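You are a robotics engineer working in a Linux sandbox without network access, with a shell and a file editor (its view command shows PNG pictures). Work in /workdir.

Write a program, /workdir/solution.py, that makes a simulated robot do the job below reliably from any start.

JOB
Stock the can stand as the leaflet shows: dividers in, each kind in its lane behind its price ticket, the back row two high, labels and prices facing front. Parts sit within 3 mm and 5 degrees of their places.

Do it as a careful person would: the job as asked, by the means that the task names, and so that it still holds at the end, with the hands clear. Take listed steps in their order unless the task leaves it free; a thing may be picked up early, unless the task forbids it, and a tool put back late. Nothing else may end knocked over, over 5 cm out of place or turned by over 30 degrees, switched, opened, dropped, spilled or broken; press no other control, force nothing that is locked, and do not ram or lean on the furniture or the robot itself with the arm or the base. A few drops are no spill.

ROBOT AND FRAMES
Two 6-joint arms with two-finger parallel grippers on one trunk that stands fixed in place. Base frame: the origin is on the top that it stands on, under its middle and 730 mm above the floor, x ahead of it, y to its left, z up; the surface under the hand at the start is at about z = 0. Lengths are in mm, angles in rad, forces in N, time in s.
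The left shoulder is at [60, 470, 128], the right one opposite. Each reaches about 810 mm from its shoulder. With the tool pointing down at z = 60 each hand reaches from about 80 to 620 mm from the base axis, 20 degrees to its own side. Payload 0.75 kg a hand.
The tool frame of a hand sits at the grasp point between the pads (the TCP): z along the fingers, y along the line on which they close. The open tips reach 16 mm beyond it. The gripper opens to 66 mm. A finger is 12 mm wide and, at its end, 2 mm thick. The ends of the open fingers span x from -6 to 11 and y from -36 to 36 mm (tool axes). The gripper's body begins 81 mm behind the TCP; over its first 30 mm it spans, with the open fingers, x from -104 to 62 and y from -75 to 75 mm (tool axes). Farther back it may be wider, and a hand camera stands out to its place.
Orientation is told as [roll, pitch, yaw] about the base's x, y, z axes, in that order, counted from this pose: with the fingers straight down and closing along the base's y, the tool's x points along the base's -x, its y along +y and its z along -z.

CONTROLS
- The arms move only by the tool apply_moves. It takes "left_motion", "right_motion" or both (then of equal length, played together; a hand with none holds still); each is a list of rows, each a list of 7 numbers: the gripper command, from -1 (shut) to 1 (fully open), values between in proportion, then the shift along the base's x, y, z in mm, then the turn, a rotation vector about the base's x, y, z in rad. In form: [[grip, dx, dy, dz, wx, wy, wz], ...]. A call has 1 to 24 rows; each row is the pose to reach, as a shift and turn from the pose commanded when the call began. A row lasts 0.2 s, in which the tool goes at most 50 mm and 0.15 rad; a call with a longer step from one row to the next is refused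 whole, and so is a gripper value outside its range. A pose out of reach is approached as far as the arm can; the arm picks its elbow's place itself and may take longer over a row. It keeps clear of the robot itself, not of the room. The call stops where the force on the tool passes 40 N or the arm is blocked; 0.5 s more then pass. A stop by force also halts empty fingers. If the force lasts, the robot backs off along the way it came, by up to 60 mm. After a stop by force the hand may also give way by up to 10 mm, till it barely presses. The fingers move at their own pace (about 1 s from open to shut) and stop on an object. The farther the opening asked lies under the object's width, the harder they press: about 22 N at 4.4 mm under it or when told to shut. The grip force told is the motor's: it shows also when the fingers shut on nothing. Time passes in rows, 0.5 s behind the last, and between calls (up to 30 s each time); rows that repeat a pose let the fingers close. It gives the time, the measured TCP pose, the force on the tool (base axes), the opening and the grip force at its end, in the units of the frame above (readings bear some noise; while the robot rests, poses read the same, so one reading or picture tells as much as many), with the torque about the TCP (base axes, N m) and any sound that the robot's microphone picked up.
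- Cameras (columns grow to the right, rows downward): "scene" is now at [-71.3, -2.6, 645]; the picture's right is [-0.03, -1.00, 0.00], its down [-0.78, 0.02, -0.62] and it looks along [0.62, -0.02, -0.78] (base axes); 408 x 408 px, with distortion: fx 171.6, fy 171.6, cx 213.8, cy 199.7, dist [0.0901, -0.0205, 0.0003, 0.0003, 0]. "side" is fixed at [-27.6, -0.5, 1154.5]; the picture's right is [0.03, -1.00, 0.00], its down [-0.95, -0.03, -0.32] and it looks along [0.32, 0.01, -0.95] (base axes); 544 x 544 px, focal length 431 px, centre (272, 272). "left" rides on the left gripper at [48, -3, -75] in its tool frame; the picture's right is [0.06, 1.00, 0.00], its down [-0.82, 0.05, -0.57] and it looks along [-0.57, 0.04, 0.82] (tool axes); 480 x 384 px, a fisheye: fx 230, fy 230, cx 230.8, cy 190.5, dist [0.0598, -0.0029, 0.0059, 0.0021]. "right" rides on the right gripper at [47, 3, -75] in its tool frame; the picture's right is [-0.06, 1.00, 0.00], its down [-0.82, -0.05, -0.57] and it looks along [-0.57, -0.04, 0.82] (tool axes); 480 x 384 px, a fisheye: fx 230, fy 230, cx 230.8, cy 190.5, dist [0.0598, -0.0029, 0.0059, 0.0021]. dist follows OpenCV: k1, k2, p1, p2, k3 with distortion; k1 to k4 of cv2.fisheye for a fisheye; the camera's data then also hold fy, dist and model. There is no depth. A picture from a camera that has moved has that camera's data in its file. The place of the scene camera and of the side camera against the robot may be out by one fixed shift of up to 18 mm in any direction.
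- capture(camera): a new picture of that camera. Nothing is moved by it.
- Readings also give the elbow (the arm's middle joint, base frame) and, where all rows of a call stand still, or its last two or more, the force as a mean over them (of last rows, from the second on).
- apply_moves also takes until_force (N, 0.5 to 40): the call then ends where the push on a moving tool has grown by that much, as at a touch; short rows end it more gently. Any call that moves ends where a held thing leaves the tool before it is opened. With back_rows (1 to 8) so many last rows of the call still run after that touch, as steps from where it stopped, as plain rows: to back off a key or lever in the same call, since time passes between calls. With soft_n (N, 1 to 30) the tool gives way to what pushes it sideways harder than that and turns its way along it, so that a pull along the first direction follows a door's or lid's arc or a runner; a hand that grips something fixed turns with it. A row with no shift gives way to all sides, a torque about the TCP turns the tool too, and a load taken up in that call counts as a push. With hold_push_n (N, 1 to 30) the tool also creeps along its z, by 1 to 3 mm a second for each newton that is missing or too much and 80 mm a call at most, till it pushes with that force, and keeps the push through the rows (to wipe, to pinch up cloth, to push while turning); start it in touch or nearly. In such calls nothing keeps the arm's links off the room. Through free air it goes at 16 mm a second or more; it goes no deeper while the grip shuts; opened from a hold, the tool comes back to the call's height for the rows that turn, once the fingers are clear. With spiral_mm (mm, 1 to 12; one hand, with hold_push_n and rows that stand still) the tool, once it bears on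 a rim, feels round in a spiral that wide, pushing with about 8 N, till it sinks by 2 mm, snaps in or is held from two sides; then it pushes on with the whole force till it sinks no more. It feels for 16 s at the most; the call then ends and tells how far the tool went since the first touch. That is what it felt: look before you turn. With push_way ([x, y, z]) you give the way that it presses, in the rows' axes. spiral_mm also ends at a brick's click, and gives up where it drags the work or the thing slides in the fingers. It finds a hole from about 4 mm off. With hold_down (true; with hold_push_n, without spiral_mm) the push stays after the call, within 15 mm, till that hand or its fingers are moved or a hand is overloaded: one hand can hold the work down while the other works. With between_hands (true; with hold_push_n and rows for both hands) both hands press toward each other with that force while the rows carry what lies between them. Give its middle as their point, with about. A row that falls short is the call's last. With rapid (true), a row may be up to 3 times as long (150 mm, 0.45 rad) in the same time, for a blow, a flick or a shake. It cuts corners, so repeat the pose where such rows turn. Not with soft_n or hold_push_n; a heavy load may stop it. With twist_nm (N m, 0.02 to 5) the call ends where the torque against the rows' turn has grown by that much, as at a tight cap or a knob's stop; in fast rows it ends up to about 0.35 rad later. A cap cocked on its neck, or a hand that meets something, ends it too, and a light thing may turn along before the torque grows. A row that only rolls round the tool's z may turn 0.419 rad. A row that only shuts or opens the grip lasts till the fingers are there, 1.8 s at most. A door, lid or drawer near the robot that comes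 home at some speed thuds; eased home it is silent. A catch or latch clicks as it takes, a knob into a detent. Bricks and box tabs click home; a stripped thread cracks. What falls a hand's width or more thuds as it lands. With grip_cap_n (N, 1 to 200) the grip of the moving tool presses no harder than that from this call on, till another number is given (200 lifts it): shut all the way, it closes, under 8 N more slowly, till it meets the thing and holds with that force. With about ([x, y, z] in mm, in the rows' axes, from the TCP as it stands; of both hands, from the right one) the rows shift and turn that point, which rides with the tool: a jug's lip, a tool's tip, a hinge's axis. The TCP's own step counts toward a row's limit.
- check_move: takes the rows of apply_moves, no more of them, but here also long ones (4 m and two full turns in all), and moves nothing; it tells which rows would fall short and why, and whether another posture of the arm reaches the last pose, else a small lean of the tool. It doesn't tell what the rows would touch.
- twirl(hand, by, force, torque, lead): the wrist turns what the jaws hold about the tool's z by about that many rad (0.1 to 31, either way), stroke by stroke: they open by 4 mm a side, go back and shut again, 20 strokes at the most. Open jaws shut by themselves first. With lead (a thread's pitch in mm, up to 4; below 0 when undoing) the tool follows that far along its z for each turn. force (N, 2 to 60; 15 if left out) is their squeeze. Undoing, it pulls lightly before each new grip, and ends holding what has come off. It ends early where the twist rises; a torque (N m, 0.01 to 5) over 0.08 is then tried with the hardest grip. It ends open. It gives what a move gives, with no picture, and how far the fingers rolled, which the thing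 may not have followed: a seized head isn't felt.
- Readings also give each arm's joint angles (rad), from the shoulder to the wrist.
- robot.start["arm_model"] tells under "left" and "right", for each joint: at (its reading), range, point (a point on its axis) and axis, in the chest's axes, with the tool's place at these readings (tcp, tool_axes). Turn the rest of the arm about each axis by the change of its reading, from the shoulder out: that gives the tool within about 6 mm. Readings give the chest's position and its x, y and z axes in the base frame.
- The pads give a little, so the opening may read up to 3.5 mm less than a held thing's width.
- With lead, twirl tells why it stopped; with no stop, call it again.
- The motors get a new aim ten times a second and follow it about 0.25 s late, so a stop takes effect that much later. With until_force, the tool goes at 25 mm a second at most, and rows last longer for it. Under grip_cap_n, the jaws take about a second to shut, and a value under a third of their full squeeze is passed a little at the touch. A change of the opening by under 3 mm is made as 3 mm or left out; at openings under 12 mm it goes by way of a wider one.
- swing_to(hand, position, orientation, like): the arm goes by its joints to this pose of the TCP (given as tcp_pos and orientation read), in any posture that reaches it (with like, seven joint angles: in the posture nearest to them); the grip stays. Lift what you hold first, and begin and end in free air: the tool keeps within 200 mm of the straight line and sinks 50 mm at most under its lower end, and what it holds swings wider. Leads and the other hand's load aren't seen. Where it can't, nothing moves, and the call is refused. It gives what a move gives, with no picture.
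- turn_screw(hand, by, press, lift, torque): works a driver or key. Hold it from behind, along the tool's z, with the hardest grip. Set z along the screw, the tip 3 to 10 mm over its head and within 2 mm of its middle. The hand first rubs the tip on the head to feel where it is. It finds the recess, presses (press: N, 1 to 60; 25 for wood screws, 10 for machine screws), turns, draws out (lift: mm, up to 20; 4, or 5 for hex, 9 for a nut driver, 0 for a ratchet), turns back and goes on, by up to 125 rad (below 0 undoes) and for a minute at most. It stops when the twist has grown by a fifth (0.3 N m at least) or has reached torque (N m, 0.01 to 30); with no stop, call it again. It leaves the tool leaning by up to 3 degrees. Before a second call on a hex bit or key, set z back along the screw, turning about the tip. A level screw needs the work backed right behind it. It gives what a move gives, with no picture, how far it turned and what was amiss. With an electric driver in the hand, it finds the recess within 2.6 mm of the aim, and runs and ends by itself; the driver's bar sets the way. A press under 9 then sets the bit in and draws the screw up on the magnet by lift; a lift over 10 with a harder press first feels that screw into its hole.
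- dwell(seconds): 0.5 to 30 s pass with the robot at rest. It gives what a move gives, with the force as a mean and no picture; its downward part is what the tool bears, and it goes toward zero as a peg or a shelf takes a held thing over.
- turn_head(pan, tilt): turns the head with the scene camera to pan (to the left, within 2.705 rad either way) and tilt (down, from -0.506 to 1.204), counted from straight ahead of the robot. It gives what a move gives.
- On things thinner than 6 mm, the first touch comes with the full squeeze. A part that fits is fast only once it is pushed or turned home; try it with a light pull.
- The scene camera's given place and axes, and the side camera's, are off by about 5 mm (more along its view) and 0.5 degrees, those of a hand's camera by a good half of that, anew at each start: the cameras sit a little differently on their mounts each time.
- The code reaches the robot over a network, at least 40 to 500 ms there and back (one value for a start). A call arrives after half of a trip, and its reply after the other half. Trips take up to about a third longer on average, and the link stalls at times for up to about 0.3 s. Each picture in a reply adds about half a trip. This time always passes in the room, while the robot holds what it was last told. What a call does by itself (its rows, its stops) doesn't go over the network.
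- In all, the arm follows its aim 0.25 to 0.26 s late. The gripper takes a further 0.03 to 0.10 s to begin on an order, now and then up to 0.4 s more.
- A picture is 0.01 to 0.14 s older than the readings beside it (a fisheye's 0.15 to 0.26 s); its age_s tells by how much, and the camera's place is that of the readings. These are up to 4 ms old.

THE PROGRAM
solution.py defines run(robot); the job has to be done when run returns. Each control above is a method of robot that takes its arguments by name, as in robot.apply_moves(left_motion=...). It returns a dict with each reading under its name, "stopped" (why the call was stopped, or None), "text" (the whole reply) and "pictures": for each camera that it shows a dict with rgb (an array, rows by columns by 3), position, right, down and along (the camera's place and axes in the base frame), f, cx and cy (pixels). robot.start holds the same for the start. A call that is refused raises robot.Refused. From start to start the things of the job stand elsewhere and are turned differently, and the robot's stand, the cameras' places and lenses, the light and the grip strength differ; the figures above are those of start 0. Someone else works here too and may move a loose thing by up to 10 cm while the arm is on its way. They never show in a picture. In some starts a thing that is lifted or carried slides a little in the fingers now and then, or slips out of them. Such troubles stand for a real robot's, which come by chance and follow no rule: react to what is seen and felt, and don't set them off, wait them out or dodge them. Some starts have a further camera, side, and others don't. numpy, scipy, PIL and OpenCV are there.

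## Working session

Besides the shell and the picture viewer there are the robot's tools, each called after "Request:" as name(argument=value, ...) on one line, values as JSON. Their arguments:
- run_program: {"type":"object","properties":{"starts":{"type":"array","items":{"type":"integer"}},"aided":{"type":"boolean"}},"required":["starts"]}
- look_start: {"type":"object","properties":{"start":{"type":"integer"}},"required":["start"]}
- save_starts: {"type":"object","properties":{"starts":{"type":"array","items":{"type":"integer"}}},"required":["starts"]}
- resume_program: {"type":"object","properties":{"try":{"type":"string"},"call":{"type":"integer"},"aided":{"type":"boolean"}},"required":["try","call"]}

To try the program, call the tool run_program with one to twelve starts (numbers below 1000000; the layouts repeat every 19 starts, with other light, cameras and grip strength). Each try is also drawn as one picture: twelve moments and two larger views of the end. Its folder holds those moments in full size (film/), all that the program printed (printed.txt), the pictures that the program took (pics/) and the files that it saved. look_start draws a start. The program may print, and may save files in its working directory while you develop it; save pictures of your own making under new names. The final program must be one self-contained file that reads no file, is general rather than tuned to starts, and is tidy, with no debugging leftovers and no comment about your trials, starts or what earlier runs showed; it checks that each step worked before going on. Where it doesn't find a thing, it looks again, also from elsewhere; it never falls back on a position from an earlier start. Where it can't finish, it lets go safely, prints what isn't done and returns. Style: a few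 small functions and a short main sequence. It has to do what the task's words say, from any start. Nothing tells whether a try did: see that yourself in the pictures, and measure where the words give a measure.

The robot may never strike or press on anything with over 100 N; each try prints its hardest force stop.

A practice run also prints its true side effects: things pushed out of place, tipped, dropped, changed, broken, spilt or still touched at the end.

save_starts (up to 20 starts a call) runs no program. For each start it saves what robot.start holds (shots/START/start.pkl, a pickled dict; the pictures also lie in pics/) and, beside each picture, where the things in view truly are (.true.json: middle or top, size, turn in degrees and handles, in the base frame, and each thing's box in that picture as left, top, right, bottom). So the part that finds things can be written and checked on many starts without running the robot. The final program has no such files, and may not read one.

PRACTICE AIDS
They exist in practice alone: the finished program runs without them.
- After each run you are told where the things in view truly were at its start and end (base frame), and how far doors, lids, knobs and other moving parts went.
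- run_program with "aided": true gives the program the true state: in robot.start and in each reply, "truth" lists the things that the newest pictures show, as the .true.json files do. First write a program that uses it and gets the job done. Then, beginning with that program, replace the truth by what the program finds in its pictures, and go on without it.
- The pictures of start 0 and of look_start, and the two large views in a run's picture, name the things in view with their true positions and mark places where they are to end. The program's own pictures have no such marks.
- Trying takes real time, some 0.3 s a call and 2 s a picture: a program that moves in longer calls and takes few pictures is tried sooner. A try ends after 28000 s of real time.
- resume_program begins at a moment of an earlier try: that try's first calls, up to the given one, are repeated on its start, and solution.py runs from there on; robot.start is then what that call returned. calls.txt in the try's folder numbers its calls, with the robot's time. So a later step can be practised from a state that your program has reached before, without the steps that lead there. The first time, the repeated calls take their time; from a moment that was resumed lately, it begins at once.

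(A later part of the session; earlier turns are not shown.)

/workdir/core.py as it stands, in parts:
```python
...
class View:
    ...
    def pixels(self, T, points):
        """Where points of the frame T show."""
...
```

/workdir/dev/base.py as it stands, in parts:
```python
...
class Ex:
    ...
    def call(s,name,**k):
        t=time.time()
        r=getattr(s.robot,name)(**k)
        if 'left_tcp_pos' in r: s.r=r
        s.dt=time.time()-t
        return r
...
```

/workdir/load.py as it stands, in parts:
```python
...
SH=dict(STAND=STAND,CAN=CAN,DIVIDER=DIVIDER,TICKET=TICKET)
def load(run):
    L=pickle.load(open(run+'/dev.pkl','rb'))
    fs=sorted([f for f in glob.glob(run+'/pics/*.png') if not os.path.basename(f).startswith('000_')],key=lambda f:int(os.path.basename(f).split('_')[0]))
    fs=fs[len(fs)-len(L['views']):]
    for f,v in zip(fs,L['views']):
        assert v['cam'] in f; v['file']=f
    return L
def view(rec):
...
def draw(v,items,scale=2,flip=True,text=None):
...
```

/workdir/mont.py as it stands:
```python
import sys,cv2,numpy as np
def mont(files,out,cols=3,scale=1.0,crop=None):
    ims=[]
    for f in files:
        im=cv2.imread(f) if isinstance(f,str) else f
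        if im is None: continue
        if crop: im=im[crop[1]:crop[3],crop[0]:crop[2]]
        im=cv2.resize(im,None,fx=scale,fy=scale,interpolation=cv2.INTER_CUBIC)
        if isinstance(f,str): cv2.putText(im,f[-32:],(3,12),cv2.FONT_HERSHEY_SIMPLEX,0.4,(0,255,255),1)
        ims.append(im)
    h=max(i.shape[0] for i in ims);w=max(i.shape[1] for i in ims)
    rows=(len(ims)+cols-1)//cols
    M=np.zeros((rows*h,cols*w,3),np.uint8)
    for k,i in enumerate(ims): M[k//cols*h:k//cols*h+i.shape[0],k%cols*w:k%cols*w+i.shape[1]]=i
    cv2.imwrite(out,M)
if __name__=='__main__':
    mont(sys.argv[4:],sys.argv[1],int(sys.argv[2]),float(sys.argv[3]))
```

Request:
run_program(starts=[0,1,3,4,5,6,7,8,9,10,11,14], aided=true)

```text
start 0: the program ran to its end; ended at 2211 s after 1389 calls; force stops 3, the hardest at 43 N; side effects: none; picture: runs/018_start0/film.png
truly, at the start (base frame, mm): divider middle [401.0, 224.0, 52.0], turned -102.0 degrees; divider middle [396.0, 197.0, 52.0], turned -102.0 degrees; divider middle [390.0, 169.0, 52.0], turned -102.0 degrees; blue price ticket middle [357.0, -237.0, 27.0], turned -107.0 degrees; yellow price ticket middle [280.0, -214.0, 27.0], turned -107.0 degrees; red price ticket middle [395.0, -248.0, 27.0], turned -107.0 degrees; green price ticket middle [318.0, -225.0, 27.0], turned -107.0 degrees; herring can middle [222.0, 390.0, 48.0], turned -57.0 degrees; pineapple can middle [353.0, -453.0, 48.0], turned -62.0 degrees; tomato paste can middle [304.0, 306.0, 48.0], turned -89.0 degrees; baked beans can middle [435.0, -462.0, 48.0], turned -120.0 degrees; herring can middle [387.0, 305.0, 48.0], turned -140.0 degrees; pineapple can middle [527.0, -389.0, 48.0], turned -109.0 degrees; tomato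 paste can middle [305.0, 389.0, 48.0], turned -101.0 degrees; baked beans can middle [518.0, -471.0, 48.0], turned -146.0 degrees; herring can middle [388.0, 388.0, 48.0], turned -140.0 degrees
truly, at the end (base frame, mm): divider middle [388.0, -30.0, 53.0], turned -90.0 degrees; divider middle [388.0, 38.0, 53.0], turned -90.0 degrees; divider middle [388.0, -98.0, 53.0], turned -90.0 degrees; blue price ticket middle [307.0, 71.0, 34.0], turned -90.0 degrees; yellow price ticket middle [306.0, 3.0, 34.0], turned -90.0 degrees; red price ticket middle [305.0, -64.0, 34.0], turned -90.0 degrees; green price ticket middle [306.0, -131.0, 34.0], turned -90.0 degrees; herring can middle [435.0, 72.0, 186.0], turned -32.0 degrees; pineapple can middle [426.0, 5.0, 97.0], turned -92.0 degrees; tomato paste can middle [428.0, -65.0, 97.0], turned -90.0 degrees; baked beans can middle [346.0, -134.0, 62.0], turned -92.0 degrees; herring can middle [426.0, 72.0, 97.0], turned -90.0 degrees; pineapple can middle [347.0, 4.0, 62.0], turned -90.0 degrees; tomato paste can middle [348.0, -64.0, 62.0], turned -91.0 degrees; baked beans can middle [427.0, -134.0, 97.0], turned -91.0 degrees; herring can middle [347.0, 74.0, 62.0], turned -89.0 degrees

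start 1: the program ran to its end; ended at 1886 s after 1019 calls; force stops 0; side effects: none; picture: runs/018_start1/film.png
truly, at the start (base frame, mm): divider middle [371.0, 228.0, 52.0], turned -79.0 degrees; divider middle [377.0, 201.0, 52.0], turned -79.0 degrees; divider middle [382.0, 173.0, 52.0], turned -79.0 degrees; blue price ticket middle [284.0, -231.0, 27.0], turned -102.0 degrees; yellow price ticket middle [206.0, -214.0, 27.0], turned -102.0 degrees; red price ticket middle [323.0, -239.0, 27.0], turned -102.0 degrees; green price ticket middle [245.0, -223.0, 27.0], turned -102.0 degrees; herring can middle [249.0, 425.0, 48.0], turned -63.0 degrees; pineapple can middle [241.0, -489.0, 48.0], turned -50.0 degrees; tomato paste can middle [322.0, 333.0, 48.0], turned -95.0 degrees; baked beans can middle [323.0, -480.0, 48.0], turned -107.0 degrees; herring can middle [405.0, 324.0, 48.0], turned -145.0 degrees; pineapple can middle [396.0, -388.0, 48.0], turned -96.0 degrees; tomato paste can middle [331.0, 416.0, 48.0], turned -106.0 degrees; baked beans can middle [406.0, -470.0, 48.0], turned -133.0 degrees; herring can middle [414.0, 406.0, 48.0], turned -146.0 degrees
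truly, at the end (base frame, mm): divider middle [388.0, -98.0, 53.0], turned -90.0 degrees; divider middle [386.0, -30.0, 53.0], turned -90.0 degrees; divider middle [388.0, 38.0, 53.0], turned -90.0 degrees; blue price ticket middle [305.0, 71.0, 34.0], turned -90.0 degrees; yellow price ticket middle [307.0, 3.0, 34.0], turned -90.0 degrees; red price ticket middle [307.0, -63.0, 34.0], turned -90.0 degrees; green price ticket middle [306.0, -132.0, 34.0], turned -90.0 degrees; herring can middle [346.0, 72.0, 62.0], turned -89.0 degrees; pineapple can middle [428.0, 4.0, 97.0], turned -91.0 degrees; tomato paste can middle [348.0, -66.0, 62.0], turned -90.0 degrees; baked beans can middle [347.0, -133.0, 62.0], turned -91.0 degrees; herring can middle [426.0, 72.0, 97.0], turned -90.0 degrees; pineapple can middle [347.0, 4.0, 62.0], turned -90.0 degrees; tomato paste can middle [427.0, -68.0, 184.0], turned -85.0 degrees; baked beans can middle [428.0, -134.0, 97.0], turned -91.0 degrees; herring can middle [428.0, 74.0, 183.0], turned -89.0 degrees

start 3: the program ran to its end; ended at 1703 s after 960 calls; force stops 0; side effects: none; picture: runs/018_start3/film.png
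truly, at the start (base frame, mm): divider middle [305.0, 256.0, 52.0], turned -93.0 degrees; divider middle [304.0, 228.0, 52.0], turned -93.0 degrees; divider middle [302.0, 200.0, 52.0], turned -93.0 degrees; blue price ticket middle [284.0, -237.0, 27.0], turned -100.0 degrees; yellow price ticket middle [205.0, -223.0, 27.0], turned -100.0 degrees; red price ticket middle [323.0, -244.0, 27.0], turned -100.0 degrees; green price ticket middle [244.0, -230.0, 27.0], turned -100.0 degrees; herring can middle [233.0, 440.0, 48.0], turned -65.0 degrees; pineapple can middle [213.0, -428.0, 48.0], turned -60.0 degrees; tomato paste can middle [304.0, 346.0, 48.0], turned -97.0 degrees; baked beans can middle [296.0, -434.0, 48.0], turned -117.0 degrees; herring can middle [386.0, 334.0, 48.0], turned -147.0 degrees; pineapple can middle [384.0, -357.0, 48.0], turned -107.0 degrees; tomato paste can middle [316.0, 428.0, 48.0], turned -108.0 degrees; baked beans can middle [379.0, -440.0, 48.0], turned -144.0 degrees; herring can middle [398.0, 416.0, 48.0], turned -148.0 degrees
truly, at the end (base frame, mm): divider middle [338.0, -98.0, 53.0], turned -90.0 degrees; divider middle [338.0, -30.0, 53.0], turned -90.0 degrees; divider middle [338.0, 38.0, 53.0], turned -90.0 degrees; blue price ticket middle [256.0, 71.0, 34.0], turned -90.0 degrees; yellow price ticket middle [255.0, 5.0, 34.0], turned -90.0 degrees; red price ticket middle [255.0, -64.0, 34.0], turned -90.0 degrees; green price ticket middle [257.0, -132.0, 34.0], turned -90.0 degrees; herring can middle [377.0, 73.0, 181.0], turned -86.0 degrees; pineapple can middle [378.0, 3.0, 97.0], turned -89.0 degrees; tomato paste can middle [374.0, -67.0, 99.0], turned -77.0 degrees; baked beans can middle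 [376.0, -133.0, 181.0], turned -90.0 degrees; herring can middle [377.0, 73.0, 97.0], turned -89.0 degrees; pineapple can middle [297.0, 3.0, 62.0], turned -91.0 degrees; tomato paste can middle [381.0, -67.0, 183.0], turned -100.0 degrees; baked beans can middle [295.0, -133.0, 62.0], turned -90.0 degrees; herring can middle [296.0, 72.0, 62.0], turned -91.0 degrees

start 4: the program ran to its end; ended at 1949 s after 1198 calls; force stops 0; side effects: none; picture: runs/018_start4/film.png
truly, at the start (base frame, mm): divider middle [396.0, 179.0, 52.0], turned -95.0 degrees; divider middle [393.0, 151.0, 52.0], turned -95.0 degrees; divider middle [391.0, 123.0, 52.0], turned -95.0 degrees; blue price ticket middle [284.0, -292.0, 27.0], turned -93.0 degrees; yellow price ticket middle [204.0, -288.0, 27.0], turned -93.0 degrees; red price ticket middle [324.0, -294.0, 27.0], turned -93.0 degrees; green price ticket middle [244.0, -290.0, 27.0], turned -93.0 degrees; herring can middle [243.0, 390.0, 48.0], turned -73.0 degrees; pineapple can middle [421.0, -495.0, 48.0], turned -59.0 degrees; tomato paste can middle [299.0, 287.0, 48.0], turned -105.0 degrees; baked beans can middle [504.0, -500.0, 48.0], turned -117.0 degrees; herring can middle [378.0, 264.0, 48.0], turned -156.0 degrees; pineapple can middle [592.0, -421.0, 48.0], turned -106.0 degrees; tomato paste can middle [322.0, 367.0, 48.0], turned -117.0 degrees; baked beans can middle [587.0, -504.0, 48.0], turned -143.0 degrees; herring can middle [402.0, 343.0, 48.0], turned -156.0 degrees
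truly, at the end (base frame, mm): divider middle [388.0, -148.0, 53.0], turned -90.0 degrees; divider middle [388.0, -79.0, 53.0], turned -90.0 degrees; divider middle [388.0, -12.0, 53.0], turned -90.0 degrees; blue price ticket middle [305.0, 21.0, 34.0], turned -90.0 degrees; yellow price ticket middle [306.0, -47.0, 34.0], turned -90.0 degrees; red price ticket middle [307.0, -115.0, 34.0], turned -90.0 degrees; green price ticket middle [307.0, -182.0, 34.0], turned -90.0 degrees; herring can middle [427.0, 22.0, 181.0], turned -89.0 degrees; pineapple can middle [427.0, -47.0, 97.0], turned -89.0 degrees; tomato paste can middle [346.0, -115.0, 62.0], turned -90.0 degrees; baked beans can middle [501.0, -142.0, 44.0], turned -2.0 degrees; herring can middle [426.0, 22.0, 97.0], turned -89.0 degrees; pineapple can middle [347.0, -49.0, 62.0], turned -91.0 degrees; tomato paste can middle [425.0, -114.0, 183.0], turned -86.0 degrees; baked beans can middle [347.0, -183.0, 62.0], turned -92.0 degrees; herring can middle [347.0, 23.0, 62.0], turned -89.0 degrees

start 5: the program ran to its end; ended at 2535 s after 1374 calls; force stops 0; side effects: none; picture: runs/018_start5/film.png
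truly, at the start (base frame, mm): divider middle [447.0, 181.0, 52.0], turned -101.0 degrees; divider middle [442.0, 154.0, 52.0], turned -101.0 degrees; divider middle [436.0, 126.0, 52.0], turned -101.0 degrees; blue price ticket middle [306.0, -287.0, 27.0], turned -95.0 degrees; yellow price ticket middle [226.0, -281.0, 27.0], turned -95.0 degrees; red price ticket middle [345.0, -290.0, 27.0], turned -95.0 degrees; green price ticket middle [266.0, -284.0, 27.0], turned -95.0 degrees; herring can middle [283.0, 371.0, 48.0], turned -64.0 degrees; pineapple can middle [279.0, -508.0, 48.0], turned -65.0 degrees; tomato paste can middle [354.0, 277.0, 48.0], turned -96.0 degrees; baked beans can middle [361.0, -520.0, 48.0], turned -122.0 degrees; herring can middle [436.0, 266.0, 48.0], turned -147.0 degrees; pineapple can middle [455.0, -451.0, 48.0], turned -112.0 degrees; tomato paste can middle [365.0, 359.0, 48.0], turned -108.0 degrees; baked beans can middle [443.0, -533.0, 48.0], turned -149.0 degrees; herring can middle [447.0, 348.0, 48.0], turned -147.0 degrees
truly, at the end (base frame, mm): divider middle [388.0, -148.0, 53.0], turned -90.0 degrees; divider middle [388.0, -11.0, 53.0], turned -90.0 degrees; divider middle [387.0, -80.0, 53.0], turned -90.0 degrees; blue price ticket middle [306.0, 22.0, 34.0], turned -90.0 degrees; yellow price ticket middle [307.0, -46.0, 34.0], turned -90.0 degrees; red price ticket middle [306.0, -114.0, 34.0], turned -90.0 degrees; green price ticket middle [306.0, -182.0, 34.0], turned -90.0 degrees; herring can middle [348.0, 23.0, 62.0], turned -89.0 degrees; pineapple can middle [424.0, -45.0, 184.0], turned -87.0 degrees; tomato paste can middle [346.0, -114.0, 62.0], turned -89.0 degrees; baked beans can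 middle [361.0, -520.0, 48.0], turned -122.0 degrees; herring can middle [425.0, 22.0, 97.0], turned -89.0 degrees; pineapple can middle [346.0, -47.0, 62.0], turned -90.0 degrees; tomato paste can middle [365.0, 359.0, 48.0], turned -108.0 degrees; baked beans can middle [346.0, -182.0, 62.0], turned -90.0 degrees; herring can middle [423.0, 23.0, 184.0], turned -90.0 degrees

start 6: the program ran to its end; ended at 1607 s after 1057 calls; force stops 0; side effects: none; picture: runs/018_start6/film.png
truly, at the start (base frame, mm): divider middle [460.0, 189.0, 52.0], turned -79.0 degrees; divider middle [465.0, 161.0, 52.0], turned -79.0 degrees; divider middle [471.0, 134.0, 52.0], turned -79.0 degrees; blue price ticket middle [406.0, -311.0, 27.0], turned -91.0 degrees; yellow price ticket middle [326.0, -310.0, 27.0], turned -91.0 degrees; red price ticket middle [446.0, -312.0, 27.0], turned -91.0 degrees; green price ticket middle [366.0, -311.0, 27.0], turned -91.0 degrees; herring can middle [281.0, 360.0, 48.0], turned -58.0 degrees; pineapple can middle [397.0, -531.0, 48.0], turned -49.0 degrees; tomato paste can middle [362.0, 275.0, 48.0], turned -90.0 degrees; baked beans can middle [479.0, -520.0, 48.0], turned -106.0 degrees; herring can middle [445.0, 273.0, 48.0], turned -140.0 degrees; pineapple can middle [551.0, -427.0, 48.0], turned -96.0 degrees; tomato paste can middle [364.0, 358.0, 48.0], turned -101.0 degrees; baked beans can middle [562.0, -510.0, 48.0], turned -133.0 degrees; herring can middle [447.0, 356.0, 48.0], turned -141.0 degrees
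truly, at the end (base frame, mm): divider middle [388.0, -148.0, 53.0], turned -90.0 degrees; divider middle [388.0, -80.0, 53.0], turned -90.0 degrees; divider middle [388.0, -11.0, 53.0], turned -90.0 degrees; blue price ticket middle [306.0, 23.0, 34.0], turned -90.0 degrees; yellow price ticket middle [307.0, -46.0, 34.0], turned -90.0 degrees; red price ticket middle [306.0, -115.0, 34.0], turned -90.0 degrees; green price ticket middle [307.0, -183.0, 34.0], turned -90.0 degrees; herring can middle [428.0, 22.0, 97.0], turned -88.0 degrees; pineapple can middle [426.0, -48.0, 97.0], turned -90.0 degrees; tomato paste can middle [346.0, -116.0, 62.0], turned -89.0 degrees; baked beans can middle [479.0, -520.0, 48.0], turned -106.0 degrees; herring can middle [347.0, 24.0, 62.0], turned -89.0 degrees; pineapple can middle [347.0, -47.0, 62.0], turned -91.0 degrees; tomato paste can middle [426.0, -112.0, 183.0], turned -91.0 degrees; baked beans can middle [347.0, -183.0, 62.0], turned -89.0 degrees; herring can middle [428.0, 23.0, 181.0], turned -86.0 degrees

start 7: the program ran to its end; ended at 1599 s after 983 calls; force stops 0; side effects: none; picture: runs/018_start7/film.png
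truly, at the start (base frame, mm): divider middle [383.0, 159.0, 52.0], turned -85.0 degrees; divider middle [385.0, 131.0, 52.0], turned -85.0 degrees; divider middle [388.0, 103.0, 52.0], turned -85.0 degrees; blue price ticket middle [302.0, -333.0, 27.0], turned -91.0 degrees; yellow price ticket middle [222.0, -332.0, 27.0], turned -91.0 degrees; red price ticket middle [342.0, -334.0, 27.0], turned -91.0 degrees; green price ticket middle [262.0, -333.0, 27.0], turned -91.0 degrees; herring can middle [269.0, 358.0, 48.0], turned -51.0 degrees; pineapple can middle [255.0, -505.0, 48.0], turned -56.0 degrees; tomato paste can middle [359.0, 282.0, 48.0], turned -83.0 degrees; baked beans can middle [338.0, -505.0, 48.0], turned -113.0 degrees; herring can middle [442.0, 290.0, 48.0], turned -134.0 degrees; pineapple can middle [420.0, -421.0, 48.0], turned -102.0 degrees; tomato paste can middle [352.0, 365.0, 48.0], turned -95.0 degrees; baked beans can middle [421.0, -504.0, 48.0], turned -140.0 degrees; herring can middle [434.0, 373.0, 48.0], turned -134.0 degrees
truly, at the end (base frame, mm): divider middle [388.0, -148.0, 53.0], turned -90.0 degrees; divider middle [388.0, -80.0, 53.0], turned -90.0 degrees; divider middle [387.0, -12.0, 53.0], turned -90.0 degrees; blue price ticket middle [306.0, 21.0, 34.0], turned -90.0 degrees; yellow price ticket middle [305.0, -47.0, 34.0], turned -90.0 degrees; red price ticket middle [306.0, -115.0, 34.0], turned -90.0 degrees; green price ticket middle [306.0, -181.0, 34.0], turned -90.0 degrees; herring can middle [423.0, 21.0, 97.0], turned -104.0 degrees; pineapple can middle [429.0, -43.0, 97.0], turned -84.0 degrees; tomato paste can middle [347.0, -115.0, 62.0], turned -90.0 degrees; baked beans can middle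 [346.0, -183.0, 62.0], turned -90.0 degrees; herring can middle [347.0, 23.0, 62.0], turned -90.0 degrees; pineapple can middle [346.0, -46.0, 62.0], turned -89.0 degrees; tomato paste can middle [352.0, 365.0, 48.0], turned -95.0 degrees; baked beans can middle [427.0, -181.0, 97.0], turned -91.0 degrees; herring can middle [497.0, -81.0, 26.0], turned -180.0 degrees

start 8: the program ran to its end; ended at 1860 s after 1168 calls; force stops 0; side effects: none; picture: runs/018_start8/film.png
truly, at the start (base frame, mm): divider middle [393.0, 223.0, 52.0], turned -86.0 degrees; divider middle [395.0, 195.0, 52.0], turned -86.0 degrees; divider middle [396.0, 167.0, 52.0], turned -86.0 degrees; blue price ticket middle [404.0, -236.0, 27.0], turned -81.0 degrees; yellow price ticket middle [325.0, -249.0, 27.0], turned -81.0 degrees; red price ticket middle [443.0, -230.0, 27.0], turned -81.0 degrees; green price ticket middle [364.0, -242.0, 27.0], turned -81.0 degrees; herring can middle [295.0, 435.0, 48.0], turned -74.0 degrees; pineapple can middle [253.0, -491.0, 48.0], turned -57.0 degrees; tomato paste can middle [350.0, 332.0, 48.0], turned -105.0 degrees; baked beans can middle [336.0, -492.0, 48.0], turned -115.0 degrees; herring can middle [429.0, 307.0, 48.0], turned -156.0 degrees; pineapple can middle [421.0, -411.0, 48.0], turned -104.0 degrees; tomato paste can middle [374.0, 411.0, 48.0], turned -117.0 degrees; baked beans can middle [419.0, -494.0, 48.0], turned -141.0 degrees; herring can middle [454.0, 387.0, 48.0], turned -157.0 degrees
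truly, at the end (base frame, mm): divider middle [388.0, -98.0, 53.0], turned -90.0 degrees; divider middle [388.0, -30.0, 53.0], turned -90.0 degrees; divider middle [388.0, 38.0, 53.0], turned -90.0 degrees; blue price ticket middle [306.0, 71.0, 34.0], turned -90.0 degrees; yellow price ticket middle [305.0, 4.0, 34.0], turned -90.0 degrees; red price ticket middle [307.0, -64.0, 34.0], turned -90.0 degrees; green price ticket middle [307.0, -131.0, 34.0], turned -90.0 degrees; herring can middle [526.0, 17.0, 26.0], turned 175.0 degrees; pineapple can middle [427.0, 4.0, 97.0], turned -87.0 degrees; tomato paste can middle [348.0, -65.0, 62.0], turned -89.0 degrees; baked beans can middle [346.0, -133.0, 62.0], turned -91.0 degrees; herring can middle [424.0, 72.0, 97.0], turned -91.0 degrees; pineapple can middle [345.0, 2.0, 62.0], turned -90.0 degrees; tomato paste can middle [425.0, -62.0, 184.0], turned -91.0 degrees; baked beans can middle [427.0, -133.0, 97.0], turned -90.0 degrees; herring can middle [347.0, 73.0, 62.0], turned -90.0 degrees

start 9: the program ran to its end; ended at 1428 s after 909 calls; force stops 1, the hardest at 41 N; side effects: none; picture: runs/018_start9/film.png
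truly, at the start (base frame, mm): divider middle [315.0, 214.0, 52.0], turned -77.0 degrees; divider middle [321.0, 187.0, 52.0], turned -77.0 degrees; divider middle [328.0, 160.0, 52.0], turned -77.0 degrees; blue price ticket middle [420.0, -252.0, 27.0], turned -93.0 degrees; yellow price ticket middle [340.0, -248.0, 27.0], turned -93.0 degrees; red price ticket middle [459.0, -254.0, 27.0], turned -93.0 degrees; green price ticket middle [380.0, -250.0, 27.0], turned -93.0 degrees; herring can middle [293.0, 392.0, 48.0], turned -49.0 degrees; pineapple can middle [235.0, -444.0, 48.0], turned -57.0 degrees; tomato paste can middle [386.0, 321.0, 48.0], turned -80.0 degrees; baked beans can middle [318.0, -445.0, 48.0], turned -115.0 degrees; herring can middle [469.0, 332.0, 48.0], turned -131.0 degrees; pineapple can middle [402.0, -364.0, 48.0], turned -104.0 degrees; tomato paste can middle [375.0, 403.0, 48.0], turned -92.0 degrees; baked beans can middle [401.0, -447.0, 48.0], turned -141.0 degrees; herring can middle [457.0, 414.0, 48.0], turned -132.0 degrees
truly, at the end (base frame, mm): divider middle [388.0, -98.0, 53.0], turned -90.0 degrees; divider middle [388.0, -29.0, 53.0], turned -90.0 degrees; divider middle [387.0, 38.0, 53.0], turned -90.0 degrees; blue price ticket middle [306.0, 72.0, 34.0], turned -90.0 degrees; yellow price ticket middle [306.0, 3.0, 34.0], turned -90.0 degrees; red price ticket middle [307.0, -65.0, 34.0], turned -90.0 degrees; green price ticket middle [306.0, -131.0, 34.0], turned -90.0 degrees; herring can middle [426.0, 76.0, 97.0], turned -89.0 degrees; pineapple can middle [430.0, 1.0, 97.0], turned -104.0 degrees; tomato paste can middle [121.0, 13.0, 27.0], turned -68.0 degrees; baked beans can middle [348.0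, -132.0, 62.0], turned -92.0 degrees; herring can middle [346.0, 74.0, 62.0], turned -89.0 degrees; pineapple can middle [347.0, 3.0, 62.0], turned -90.0 degrees; tomato paste can middle [346.0, -65.0, 62.0], turned -89.0 degrees; baked beans can middle [425.0, -133.0, 97.0], turned -90.0 degrees; herring can middle [429.0, 67.0, 186.0], turned -88.0 degrees

start 10: the program ran to its end; ended at 1554 s after 1098 calls; force stops 0; side effects: none; picture: runs/018_start10/film.png
truly, at the start (base frame, mm): divider middle [319.0, 126.0, 52.0], turned -75.0 degrees; divider middle [326.0, 99.0, 52.0], turned -75.0 degrees; divider middle [334.0, 72.0, 52.0], turned -75.0 degrees; blue price ticket middle [262.0, -306.0, 27.0], turned -113.0 degrees; yellow price ticket middle [188.0, -274.0, 27.0], turned -113.0 degrees; red price ticket middle [299.0, -322.0, 27.0], turned -113.0 degrees; green price ticket middle [225.0, -290.0, 27.0], turned -113.0 degrees; herring can middle [248.0, 324.0, 48.0], turned -52.0 degrees; pineapple can middle [290.0, -549.0, 48.0], turned -50.0 degrees; tomato paste can middle [337.0, 248.0, 48.0], turned -84.0 degrees; baked beans can middle [372.0, -540.0, 48.0], turned -107.0 degrees; herring can middle [420.0, 255.0, 48.0], turned -134.0 degrees; pineapple can middle [445.0, -448.0, 48.0], turned -96.0 degrees; tomato paste can middle [331.0, 331.0, 48.0], turned -95.0 degrees; baked beans can middle [455.0, -530.0, 48.0], turned -133.0 degrees; herring can middle [413.0, 337.0, 48.0], turned -135.0 degrees
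truly, at the end (base frame, mm): divider middle [386.0, -62.0, 53.0], turned -90.0 degrees; divider middle [388.0, -130.0, 53.0], turned -90.0 degrees; divider middle [388.0, -198.0, 53.0], turned -90.0 degrees; blue price ticket middle [306.0, -27.0, 34.0], turned -90.0 degrees; yellow price ticket middle [305.0, -95.0, 34.0], turned -90.0 degrees; red price ticket middle [307.0, -165.0, 34.0], turned -90.0 degrees; green price ticket middle [307.0, -232.0, 34.0], turned -90.0 degrees; herring can middle [428.0, -28.0, 97.0], turned -92.0 degrees; pineapple can middle [347.0, -97.0, 62.0], turned -86.0 degrees; tomato paste can middle [345.0, -168.0, 62.0], turned -88.0 degrees; baked beans can middle [372.0, -539.0, 48.0], turned -107.0 degrees; herring can middle [349.0, -26.0, 62.0], turned -89.0 degrees; pineapple can middle [427.0, -92.0, 97.0], turned -119.0 degrees; tomato paste can middle [431.0, -171.0, 183.0], turned -91.0 degrees; baked beans can middle [427.0, -233.0, 97.0], turned -92.0 degrees; herring can middle [428.0, -28.0, 181.0], turned -90.0 degrees

start 11: the program ran to its end; ended at 2000 s after 1169 calls; force stops 0; side effects: none; picture: runs/018_start11/film.png
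truly, at the start (base frame, mm): divider middle [400.0, 224.0, 52.0], turned -103.0 degrees; divider middle [393.0, 196.0, 52.0], turned -103.0 degrees; divider middle [387.0, 169.0, 52.0], turned -103.0 degrees; blue price ticket middle [341.0, -261.0, 27.0], turned -84.0 degrees; yellow price ticket middle [262.0, -269.0, 27.0], turned -84.0 degrees; red price ticket middle [381.0, -256.0, 27.0], turned -84.0 degrees; green price ticket middle [302.0, -265.0, 27.0], turned -84.0 degrees; herring can middle [239.0, 437.0, 48.0], turned -72.0 degrees; pineapple can middle [288.0, -475.0, 48.0], turned -48.0 degrees; tomato paste can middle [297.0, 335.0, 48.0], turned -104.0 degrees; baked beans can middle [371.0, -463.0, 48.0], turned -105.0 degrees; herring can middle [377.0, 313.0, 48.0], turned -155.0 degrees; pineapple can middle [441.0, -369.0, 48.0], turned -94.0 degrees; tomato paste can middle [319.0, 415.0, 48.0], turned -116.0 degrees; baked beans can middle [453.0, -451.0, 48.0], turned -132.0 degrees; herring can middle [399.0, 393.0, 48.0], turned -155.0 degrees
truly, at the end (base frame, mm): divider middle [388.0, -98.0, 53.0], turned -90.0 degrees; divider middle [388.0, 38.0, 53.0], turned -90.0 degrees; divider middle [387.0, -30.0, 53.0], turned -90.0 degrees; blue price ticket middle [307.0, 72.0, 34.0], turned -90.0 degrees; yellow price ticket middle [305.0, 3.0, 34.0], turned -90.0 degrees; red price ticket middle [307.0, -64.0, 34.0], turned -90.0 degrees; green price ticket middle [307.0, -133.0, 34.0], turned -90.0 degrees; herring can middle [428.0, 75.0, 184.0], turned -89.0 degrees; pineapple can middle [427.0, 4.0, 97.0], turned -88.0 degrees; tomato paste can middle [347.0, -65.0, 62.0], turned -89.0 degrees; baked beans can middle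 [346.0, -132.0, 62.0], turned -93.0 degrees; herring can middle [427.0, 74.0, 97.0], turned -90.0 degrees; pineapple can middle [347.0, 3.0, 62.0], turned -90.0 degrees; tomato paste can middle [427.0, -61.0, 184.0], turned -88.0 degrees; baked beans can middle [426.0, -134.0, 97.0], turned -91.0 degrees; herring can middle [348.0, 73.0, 62.0], turned -90.0 degrees

start 14: the program ran to its end; ended at 2024 s after 1118 calls; force stops 1, the hardest at 46 N; side effects: none; picture: runs/018_start14/film.png
truly, at the start (base frame, mm): divider middle [351.0, 214.0, 52.0], turned -86.0 degrees; divider middle [354.0, 186.0, 52.0], turned -86.0 degrees; divider middle [356.0, 158.0, 52.0], turned -86.0 degrees; blue price ticket middle [393.0, -260.0, 27.0], turned -108.0 degrees; yellow price ticket middle [317.0, -236.0, 27.0], turned -108.0 degrees; red price ticket middle [432.0, -273.0, 27.0], turned -108.0 degrees; green price ticket middle [355.0, -248.0, 27.0], turned -108.0 degrees; herring can middle [247.0, 422.0, 48.0], turned -60.0 degrees; pineapple can middle [273.0, -455.0, 48.0], turned -56.0 degrees; tomato paste can middle [325.0, 335.0, 48.0], turned -92.0 degrees; baked beans can middle [356.0, -454.0, 48.0], turned -113.0 degrees; herring can middle [408.0, 330.0, 48.0], turned -142.0 degrees; pineapple can middle [438.0, -371.0, 48.0], turned -103.0 degrees; tomato paste can middle [330.0, 418.0, 48.0], turned -103.0 degrees; baked beans can middle [439.0, -454.0, 48.0], turned -140.0 degrees; herring can middle [413.0, 413.0, 48.0], turned -143.0 degrees
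truly, at the end (base frame, mm): divider middle [388.0, -98.0, 53.0], turned -90.0 degrees; divider middle [225.0, 9.0, 18.0], turned 19.0 degrees; divider middle [388.0, -30.0, 53.0], turned -90.0 degrees; blue price ticket middle [306.0, 71.0, 34.0], turned -90.0 degrees; yellow price ticket middle [306.0, 4.0, 34.0], turned -90.0 degrees; red price ticket middle [307.0, -63.0, 34.0], turned -90.0 degrees; green price ticket middle [306.0, -132.0, 34.0], turned -90.0 degrees; herring can middle [519.0, 9.0, 42.0], turned -116.0 degrees; pineapple can middle [427.0, 2.0, 97.0], turned -91.0 degrees; tomato paste can middle [428.0, -62.0, 97.0], turned -91.0 degrees; baked beans can middle [347.0, -133.0, 62.0], turned -91.0 degrees; herring can middle [425.0, 76.0, 97.0], turned -96.0 degrees; pineapple can middle [347.0, 2.0, 62.0], turned -90.0 degrees; tomato paste can middle [330.0, 417.0, 48.0], turned -103.0 degrees; baked beans can middle [427.0, -132.0, 97.0], turned -90.0 degrees; herring can middle [346.0, 74.0, 62.0], turned -90.0 degrees
```

```bash
cd /workdir; for s in 0 1 3 4 5 6 7 8 9 10 11 14; do echo "--- $s: $(tail -1 runs/018_start$s/dev.txt)"; grep -E "PRINT|TROUBLE|=====" runs/018_start$s/dev.txt | awk '/=====/{n++; next} {print n": "$0}' | sed -E 's/ [0-9]+s\]/]/; s/PRINT //; s/; the commanded.*//' | cut -c1-110 | head -9; done
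```

```text
--- 0: [1389 2210s] real 2093 s, cpu 176
8: [330] the blue can has left the left hand
10: [460] the left hand has no clear way
10: [461] the left hand has no clear way
10: [462] the left hand has no clear way
10: [463] the left hand has no clear way
10: [464] the left hand has no clear way
10: [465] the red can does not go into its place
10: [534] the red can is not where it was
10: [611] the right hand does not get to where it is sent
--- 1: [1019 1886s] real 1748 s, cpu 120
16: [628] the blue can is not where it was
16: [715] the blue can is not where it was
16: [754] the blue can is not where it was
16: [788] no blue can was found
16: [789] TROUBLE no blue can was found
18: [912] the red can is not where it was
18: [947] no red can was found
18: [982] no red can was found
18: [1017] no red can was found
--- 3: [960 1703s] real 1665 s, cpu 139
3: [158] the white divider has left the left hand
18: [820] the red can is not where it was
18: [855] no red can was found
18: [896] the red can is not where it was
18: [931] no red can was found
18: [932] TROUBLE no red can was found
--- 4: [1198 1949s] real 1834 s, cpu 130
17: [882] the yellow can is not where it was
17: [917] no yellow can was found
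17: [952] no yellow can was found
17: [987] no yellow can was found
17: [988] TROUBLE no yellow can was found
19: [1091] the green can is not where it was
19: [1126] no green can was found
19: [1161] no green can was found
19: [1196] no green can was found
--- 5: [1374 2535s] real 2461 s, cpu 423
2: [162] the white divider is not where it was
2: [199] the white divider is not where it was
2: [236] the white divider is not where it was
3: [316] no white divider was found
3: [350] no white divider was found
3: [416] the white divider is not where it was
16: [941] the blue can is not where it was
16: [1056] the blue can is not where it was
16: [1167] the blue can is not in its place
--- 6: [1057 1607s] real 1602 s, cpu 129
10: [423] the red can is not where it was
17: [754] the yellow can is not where it was
17: [789] no yellow can was found
17: [824] no yellow can was found
17: [859] no yellow can was found
17: [860] TROUBLE no yellow can was found
18: [950] the red can is not where it was
18: [985] no red can was found
18: [1020] no red can was found
--- 7: [983 1599s] real 1581 s, cpu 127
16: [664] the blue can has left the left hand
16: [781] the blue can is not where it was
16: [815] no blue can was found
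16: [850] no blue can was found
16: [851] TROUBLE no blue can was found
17: [876] the yellow can is not where it was
17: [911] no yellow can was found
17: [946] no yellow can was found
17: [981] no yellow can was found
--- 8: [1168 1860s] real 1751 s, cpu 129
16: [680] the blue can is not where it was
16: [824] the blue can is not in its place
16: [888] the blue can is not where it was
16: [922] no blue can was found
16: [923] TROUBLE no blue can was found
18: [976] the red can is not where it was
18: [1096] the red can is not where it was
18: [1131] no red can was found
18: [1166] no red can was found
--- 9: [909 1428s] real 1459 s, cpu 117
10: [397] the left hand does not get to where it is sent
10: [398] the red can has left the left hand
10: [456] the red can is not in the left hand
10: [457] TROUBLE the left arm was stopped in row 3 (left hand): the force on the tool passed its limit at 41 
16: [713] the blue can is not in its place
17: [802] the yellow can is not where it was
17: [837] no yellow can was found
17: [872] no yellow can was found
17: [907] no yellow can was found
--- 10: [1098 1554s] real 1609 s, cpu 143
8: [279] the blue can has left the left hand
11: [451] the green can is not where it was
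17: [723] the yellow can is not where it was
17: [758] no yellow can was found
17: [793] no yellow can was found
17: [828] no yellow can was found
17: [829] TROUBLE no yellow can was found
18: [854] the red can is not where it was
18: [1000] the red can is not in its place
--- 11: [1169 2000s] real 1859 s, cpu 136
1: [71] the left hand does not get to where it is sent
16: [746] the blue can is not where it was
16: [780] no blue can was found
16: [845] the blue can is not where it was
16: [879] no blue can was found
16: [880] TROUBLE no blue can was found
19: [1054] the green can is not where it was
19: [1093] the green can is not where it was
19: [1132] the green can is not where it was
--- 14: [1118 2024s] real 2193 s, cpu 429
1: [80] the left arm was stopped in row 7 (left hand): the force on the tool passed its limit at 46 N (the rea
1: [140] the white divider does not go into its place
3: [270] no white divider was found
3: [304] no white divider was found
3: [339] no white divider was found
3: [374] no white divider was found
3: [375] TROUBLE no white divider was found
10: [594] the left hand has no clear way
10: [595] the left hand has no clear way
```

```bash
cd /workdir && ./lg 018_start1 590 630 'XXX' 200; ./lg 018_start6 735 756 'look' 200
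```

```text
[591] glide right [51.4 -102.7 119.4] miss [0.4 -0.2 -4.6 -0.7 0.5 -0.2] op 61.9 F [-0.1, 0.9, -5.1]
[593] glide right [19.9 -156.3 127.4] miss [0.1 0.5 2.1 0.2 -0.1 0.1] op 65.9 F [4.8, 6.3, 1.1]
[594] look right sure sup 0.69 amt 190 bias [0.3 0.1 -0.5 0. 0.1 0.1] jump [-0.3 -0.3 0.6 -0. 0.1 -0. ]
[594] sight green can True sup 0.68 amt 72 tint [62 66] pose [51.1 -102.6 17.5 -0. 0. -0. ] step [1.2 1.7 0.1 -0. 0. -0. ] TRUE [347. -133. 62.] yaw -1 tilt 0 z 18.0
[594] label -1 match 0.92
[594] ===== blue can
[594] PLAN blue can left head -30 tilt 20 from [117.9 437. 4.9 -56. ] to [131.4 102.3 140.9 0. ]
[595] glide right [-45.2 -331.7 260. ] miss [1.3 0.3 2.9 -0.4 -0.4 -0. ] op 65.9 F [-0.1, 0.7, -4.9]
[596] glide left [113.6 496.8 114.9] miss [-2.1 0.2 0.4 -1.3 1.4 0.3] op 65.9 F [1.5, -0.2, 3.9]
[597] look left sure sup 0.56 amt 96 bias [-0. 0.3 -0.2 -0. -0. -0.1] jump [-1.2 0.4 0.6 0. -0. 0.1]
[597] sight blue can True sup 0.63 amt 92 tint [54 68] pose [117.8 435.2 4.2 0.1 -0.1 -56. ] step [-0.1 -1.8 -0.7 0. -0. -0. ] TRUE [414. 406. 48.] yaw -56 tilt 0 z 4.0
[597] label 0 match 0.90
[597] TAKE
[598] glide left [117.8 435.2 104.2] miss [-0.1 0.1 -0.5 0.2 0.1 -0.1] op 65.9 F [0.8, 1.3, 3.1]
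[599] look left sure sup 0.57 amt 111 bias [-0. 0.2 -0. -0. 0. -0.1] jump [-1.5 -0.1 0.1 0. -0. 0.1]
[599] sight blue can True sup 0.55 amt 122 tint [42 52] pose [117.5 436.7 4.5 0.1 0.1 -56. ] step [-0.4 1.5 0.3 0.1 -0. -0. ] TRUE [414. 406. 48.] yaw -56 tilt 0 z 4.0
[601] nudge [0.1 2.1] did [-0.1 1.6 -0.9 0.5 0. -0.2] at [117.2 435.7 101.2] Fz 3.4
[602] glide left [117.4 436.6 67.5] miss [-0.9 1.2 2.5 0.4 -0.3 0.3] op 61.9 F [1.1, 0.7, 3.4]
[603] nudge [0.8 -1. ] did [0.1 -0.9 -1.6 -0.4 -0. -0.2] at [116.6 436.9 68.5] Fz 2.6
[605] glide left [116.4 437. 101.2] miss [-0.8 0.8 -4.3 0.1 0.7 -0.3] op 52.2 F [-0.4, 0.8, -7.7]
[606] look left sure sup 0.58 amt 84 bias [0. 0.2 -0.1 -0. 0. -0.1] jump [-1.4 0.4 0.8 0. 0. 0.1]
[606] hold sup 0.63 amt 139 op 52.2 step [0.4 -0. 0.8 0. 0.3 -0. ] pose [113.8 438. 33.2 0.3 0.6 -56.2] TRUE [410. 407. 77.] yaw -57 tilt 1 z 32.0
[606] PUT
[607] glide left [130.9 102.7 227.4] miss [2.6 -0. -3.4 2.8 0. 0.2] op 52.2 F [-7.0, 8.5, -7.9]
[608] look left sure sup 0.75 amt 126 bias [0.1 0.1 -0.3 0.1 0. -0. ] jump [-1.1 -0.2 0.8 0. 0. -0.1]
[608] hold sup 0.60 amt 138 op 52.2 step [-0.1 -0.2 1.2 0.1 0.2 -0. ] pose [133.3 105. 159.3 2.8 0.2 0.1] TRUE [429. 73. 203.] yaw 0 tilt 2 z 158.0
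[609] glide left [130.3 103. 212.5] miss [1.5 -1. -5. 0.6 0.4 0. ] op 52.2 F [10.0, -13.0, 3.8]
[610] dip -4.0 did [-0.5 0.5 3.1 -0.3 -0.2 0. ] at [132. 102.5 145. 0.3 0.1 0. ] Fz 2.3
[611] glide left [130.3 103. 213.5] miss [0.3 -0.5 -2.5 -0. 0.3 -0. ] op 52.2 F [4.1, -4.9, -2.9]
[612] look left sure sup 0.74 amt 135 bias [-0.1 -0.1 -0.2 0. -0. -0. ] jump [-1. -0.2 0.7 0. 0. 0.1]
[612] hold sup 0.60 amt 137 op 52.2 step [-0. -0.1 -0. 0.1 -0. -0. ] pose [130.5 101.7 146.1 0. 0.3 0.1] TRUE [426. 72. 190.] yaw 0 tilt 0 z 146.0
[613] nudge [0.8 0.5] did [1.8 1.1 0.1 0. -0.1 0. ] at [132.3 102.8 146.3 0.1 0.1 0.1] Fz -0.5
[614] nudge [-0.7 -0.4] did [-0.1 0.3 1.3 -0.1 -0.1 -0.1] at [132.2 103.1 147.6 -0. 0. 0. ] Fz 3.6
[615] nudge [-0.7 -0.7] did [-0.2 0.1 0.3 -0. -0. 0. ] at [132. 103.2 147.9 -0. 0. 0. ] Fz -2.9
[616] nudge [-0.5 -0.8] did [-0.4 -1.2 0.4 -0.3 0.1 -0. ] at [131.7 102. 148.3 -0.3 0.1 0. ] Fz 2.7
[617] dip 10.4 did [-1. -0.7 -6.4 0.4 0.6 -0. ] at [130.6 101.3 141.9 0. 0.7 0. ] Fz 0.1
[617] LET_GO
[619] glide left [130.1 102.5 242.9] miss [1.1 -0.6 2.3 -0.3 -0.4 0.4] op 61.9 F [-10.2, 11.2, -8.0]
[621] glide left [78.6 131.3 250.9] miss [-1.2 -2.6 1.9 0.2 -0. -0.5] op 65.9 F [8.7, -10.7, 5.7]
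[622] look left sure sup 0.76 amt 219 bias [0.4 0. -0.4 0.1 0.1 0. ] jump [-1. 0.2 0.7 0. 0.1 -0. ]
[622] sight blue can True sup 0.43 amt 93 tint [47 68] pose [129.8 101.6 141. 0. -0. 0. ] step [-0.8 0.3 0.1 0. -0. -0. ] TRUE [426. 75. 183.] yaw -2 tilt 5 z 137.0
[622] label 17 match 0.65
[622] PLAN blue can left head -60 tilt 28 from [129.8 101.6 141. 17. ] to [131.4 102.3 140.9 0. ]
[623] glide left [85.9 142.5 251. ] miss [-1.3 0.5 1.6 -0.2 0.6 -0.1] op 65.9 F [5.3, -7.7, 2.9]
[624] look left sure sup 0.77 amt 181 bias [0.1 -0.1 -0.5 0.1 0. -0. ] jump [-0.7 -0.2 0.4 -0.1 0. 0.1]
[624] sight blue can True sup 0.44 amt 95 tint [52 68] pose [128.8 107.3 140.9 -0. 0. 17. ] step [-1. 5.7 -0.1 -0. 0. 0. ] TRUE [426. 75. 183.] yaw -2 tilt 5 z 137.0
[624] label -19 match 0.88
[624] PLAN blue can left head -45 tilt 28 from [128.8 107.3 140.9 -2. ] to [131.4 102.3 140.9 0. ]
[625] glide left [87.9 151.2 250.9] miss [1. -0.4 -0.4 -0.5 -0.2 -0.2] op 65.9 F [7.3, -8.3, 4.2]
[626] look left sure sup 0.73 amt 177 bias [0.1 0. -0.4 0. 0. 0.1] jump [-1. 0.1 0.5 0.1 -0. 0. ]
[626] sight blue can True sup 0.47 amt 95 tint [56 72] pose [128.4 107.7 140.9 -0. 0. -2. ] step [-0.4 0.3 -0. -0. 0. 0. ] TRUE [426. 75. 183.] yaw -2 tilt 5 z 137.0
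[626] label 0 match 0.90
[626] TAKE
[627] glide left [128.4 107.7 240.9] miss [0.4 3.5 -3.6 0.3 0.1 0.4] op 65.9 F [-7.8, 8.7, -5.0]
[628] look left sure sup 0.72 amt 124 bias [-0.2 0.1 -0.5 0.1 0. 0. ] jump [-0.6 -0.2 0.8 -0.1 -0.1 0.1]
[628] sight blue can False sup 0.36 amt 124 tint [42 60] pose [128.9 106.5 140.6 0. 0. -2. ] step [0.6 -1.2 -0.3 0. 0. 0. ] TRUE [426. 75. 183.] yaw -2 tilt 5 z 137.0
[628] PRINT the blue can is not where it was
[629] glide left [128.2 110.9 248. ] miss [1.2 -0.2 -0.3 0.1 0. 0. ] op 65.9 F [-7.4, 9.1, -6.6]
[630] glide left [-185.4 220. 170. ] miss [-2.3 -2.4 10.1 0.7 -1.9 -0.4] op 65.9 F [2.2, -7.4, 1.2]
[735] hold sup 0.63 amt 126 op 52.1 step [-2.1 0.4 2.2 -0.1 -0.7 0.1] pose [130.7 34.4 170.6 -0.1 -0.8 0.3] 
[735] PUT
[736] glide right [129.9 32.1 226. ] miss [1.4 -2.4 0.8 -0.5 -0. -0.2] op 52.1 F [0.9, 1.5, 1.7]
[737] hold sup 0.61 amt 127 op 52.1 step [0. 0.4 0.1 -0.1 0. 0.1] pose [133. 31.1 163.3 -0.5 -0. -0.1] 
[738] glide right [129.8 32.1 210.1] miss [0.7 0.6 -1.9 0. 0.5 -0.2] op 52.1 F [9.1, 10.1, 1.9]
[739] glide right [129.8 32.1 211.1] miss [0.2 -1. -2.5 -0.1 -0.2 -0. ] op 52.1 F [9.7, 11.9, 2.2]
[740] hold sup 0.59 amt 127 op 52.1 step [0.3 0.4 -0.1 -0.1 0.2 0.1] pose [131.7 32.3 144.8 -0.3 -0.1 0.1] 
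[741] nudge [-0.2 1.5] did [-1.7 1.1 0.6 0.2 0.1 -0.1] at [130. 33.5 145.5 -0.2 -0. -0.1] Fz -2.8
[742] nudge [1.2 0.5] did [1.1 2. 1.1 0.5 -0.3 0.3] at [131.1 35.5 146.6 0.3 -0.3 0.3] Fz 0.7
[743] nudge [0.3 -1.2] did [0.4 -2.5 -0.1 -0.4 -0. -0.5] at [131.5 32.9 146.5 -0.1 -0.3 -0.2] Fz -5.7
[744] nudge [-0. 1.] did [-1.8 1.7 0.3 0.3 0.3 0.3] at [129.7 34.6 146.8 0.2 0. 0.1] Fz -1.8
[745] nudge [1.5 -0.4] did [1.5 -1. 0.6 -0.2 -0.3 -0.1] at [131.2 33.6 147.4 -0. -0.2 0. ] Fz -2.0
[746] dip 9.5 did [1.6 0.9 -4.9 -0.1 -0.2 0. ] at [132.8 34.5 142.5 -0.1 -0.4 0. ] Fz 5.0
[747] dip 4.6 did [0.5 -0.1 -0.1 -0.1 -0.1 0. ] at [133.3 34.4 142.4 -0.2 -0.6 0.1] Fz 2.6
[747] LET_GO
[749] glide right [131.2 32.6 242.9] miss [0.5 2.3 -4.7 -0.3 0.6 0.1] op 61.9 F [-9.1, -10.2, -6.9]
[751] glide right [90.9 -8.1 250.9] miss [0.7 0.3 2.3 -0.1 0.1 -0.3] op 66.1 F [7.5, 9.9, 5.2]
[752] sight yellow can True sup 0.38 amt 92 tint [45 72] pose [126.1 31.7 140.8 -0. -0. 0.1] step [-7.1 -2.7 -0.1 -0. -0. 0. ] 
[752] label 167 match 0.42
[752] PLAN yellow can right head 45 tilt 28 from [126.1 31.7 140.8 0.1] to [131.4 34.1 140.9 0. ]
[753] glide right [83.8 -10.8 250.8] miss [0.3 -0.6 0.7 -0. -0.2 0.1] op 66.1 F [8.0, 8.9, 5.1]
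[754] sight yellow can False sup 0.35 amt 90 tint [47 72] pose [124.2 30.1 140.8 0. -0. 0.1] step [-2. -1.6 -0. 0. -0. -0. ] 
[754] PRINT the yellow can is not where it was
[755] glide right [84.2 -11.9 261.2] miss [-0.6 0.6 0.4 0.4 -0.2 -0.1] op 66.1 F [-4.8, -5.9, -5.6]
[756] glide right [-42.7 -280.7 260. ] miss [0.3 -1.7 9. 0.2 -0.7 -0.2] op 66.1 F [5.8, 4.3, 3.9]
```

```bash
cd /workdir && cat > crop.py <<'EOF'
# crop.py run call[:z] ... : crops around the last fitted part
from load import *
from mont import mont
import sys
def crop(L,call,z=44,r=70,scale=4,edges=False):
    rec=[r_ for r_ in L['views'] if r_['call']==call][0]; v=view(rec)
    f=[f for f in rec['fits'] if f['shape'] in('CAN','DIVIDER','TICKET')][-1]
    c=v.pixels(f['pose'],[(0,0,z)])[0].astype(int)
    im=draw(v,[(SH[f['shape']],f['pose'],(255,0,255))] if edges else [],scale,flip=False)
    im=im[max(0,c[1]-r)*scale:(c[1]+r)*scale,max(0,c[0]-r)*scale:(c[0]+r)*scale][::-1,::-1].copy()
    cv2.putText(im,str(call),(3,14),0,0.5,(0,255,255)); return im
if __name__=='__main__':
    L=load('runs/'+sys.argv[1]); mont([crop(L,*map(int,a.split(':'))) for a in sys.argv[2:]],'v/a.png',2)
EOF
python3 crop.py 018_start1 599:85:70 608:0:70 612:0:70 622:10:70
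```

```text
(no output)
```

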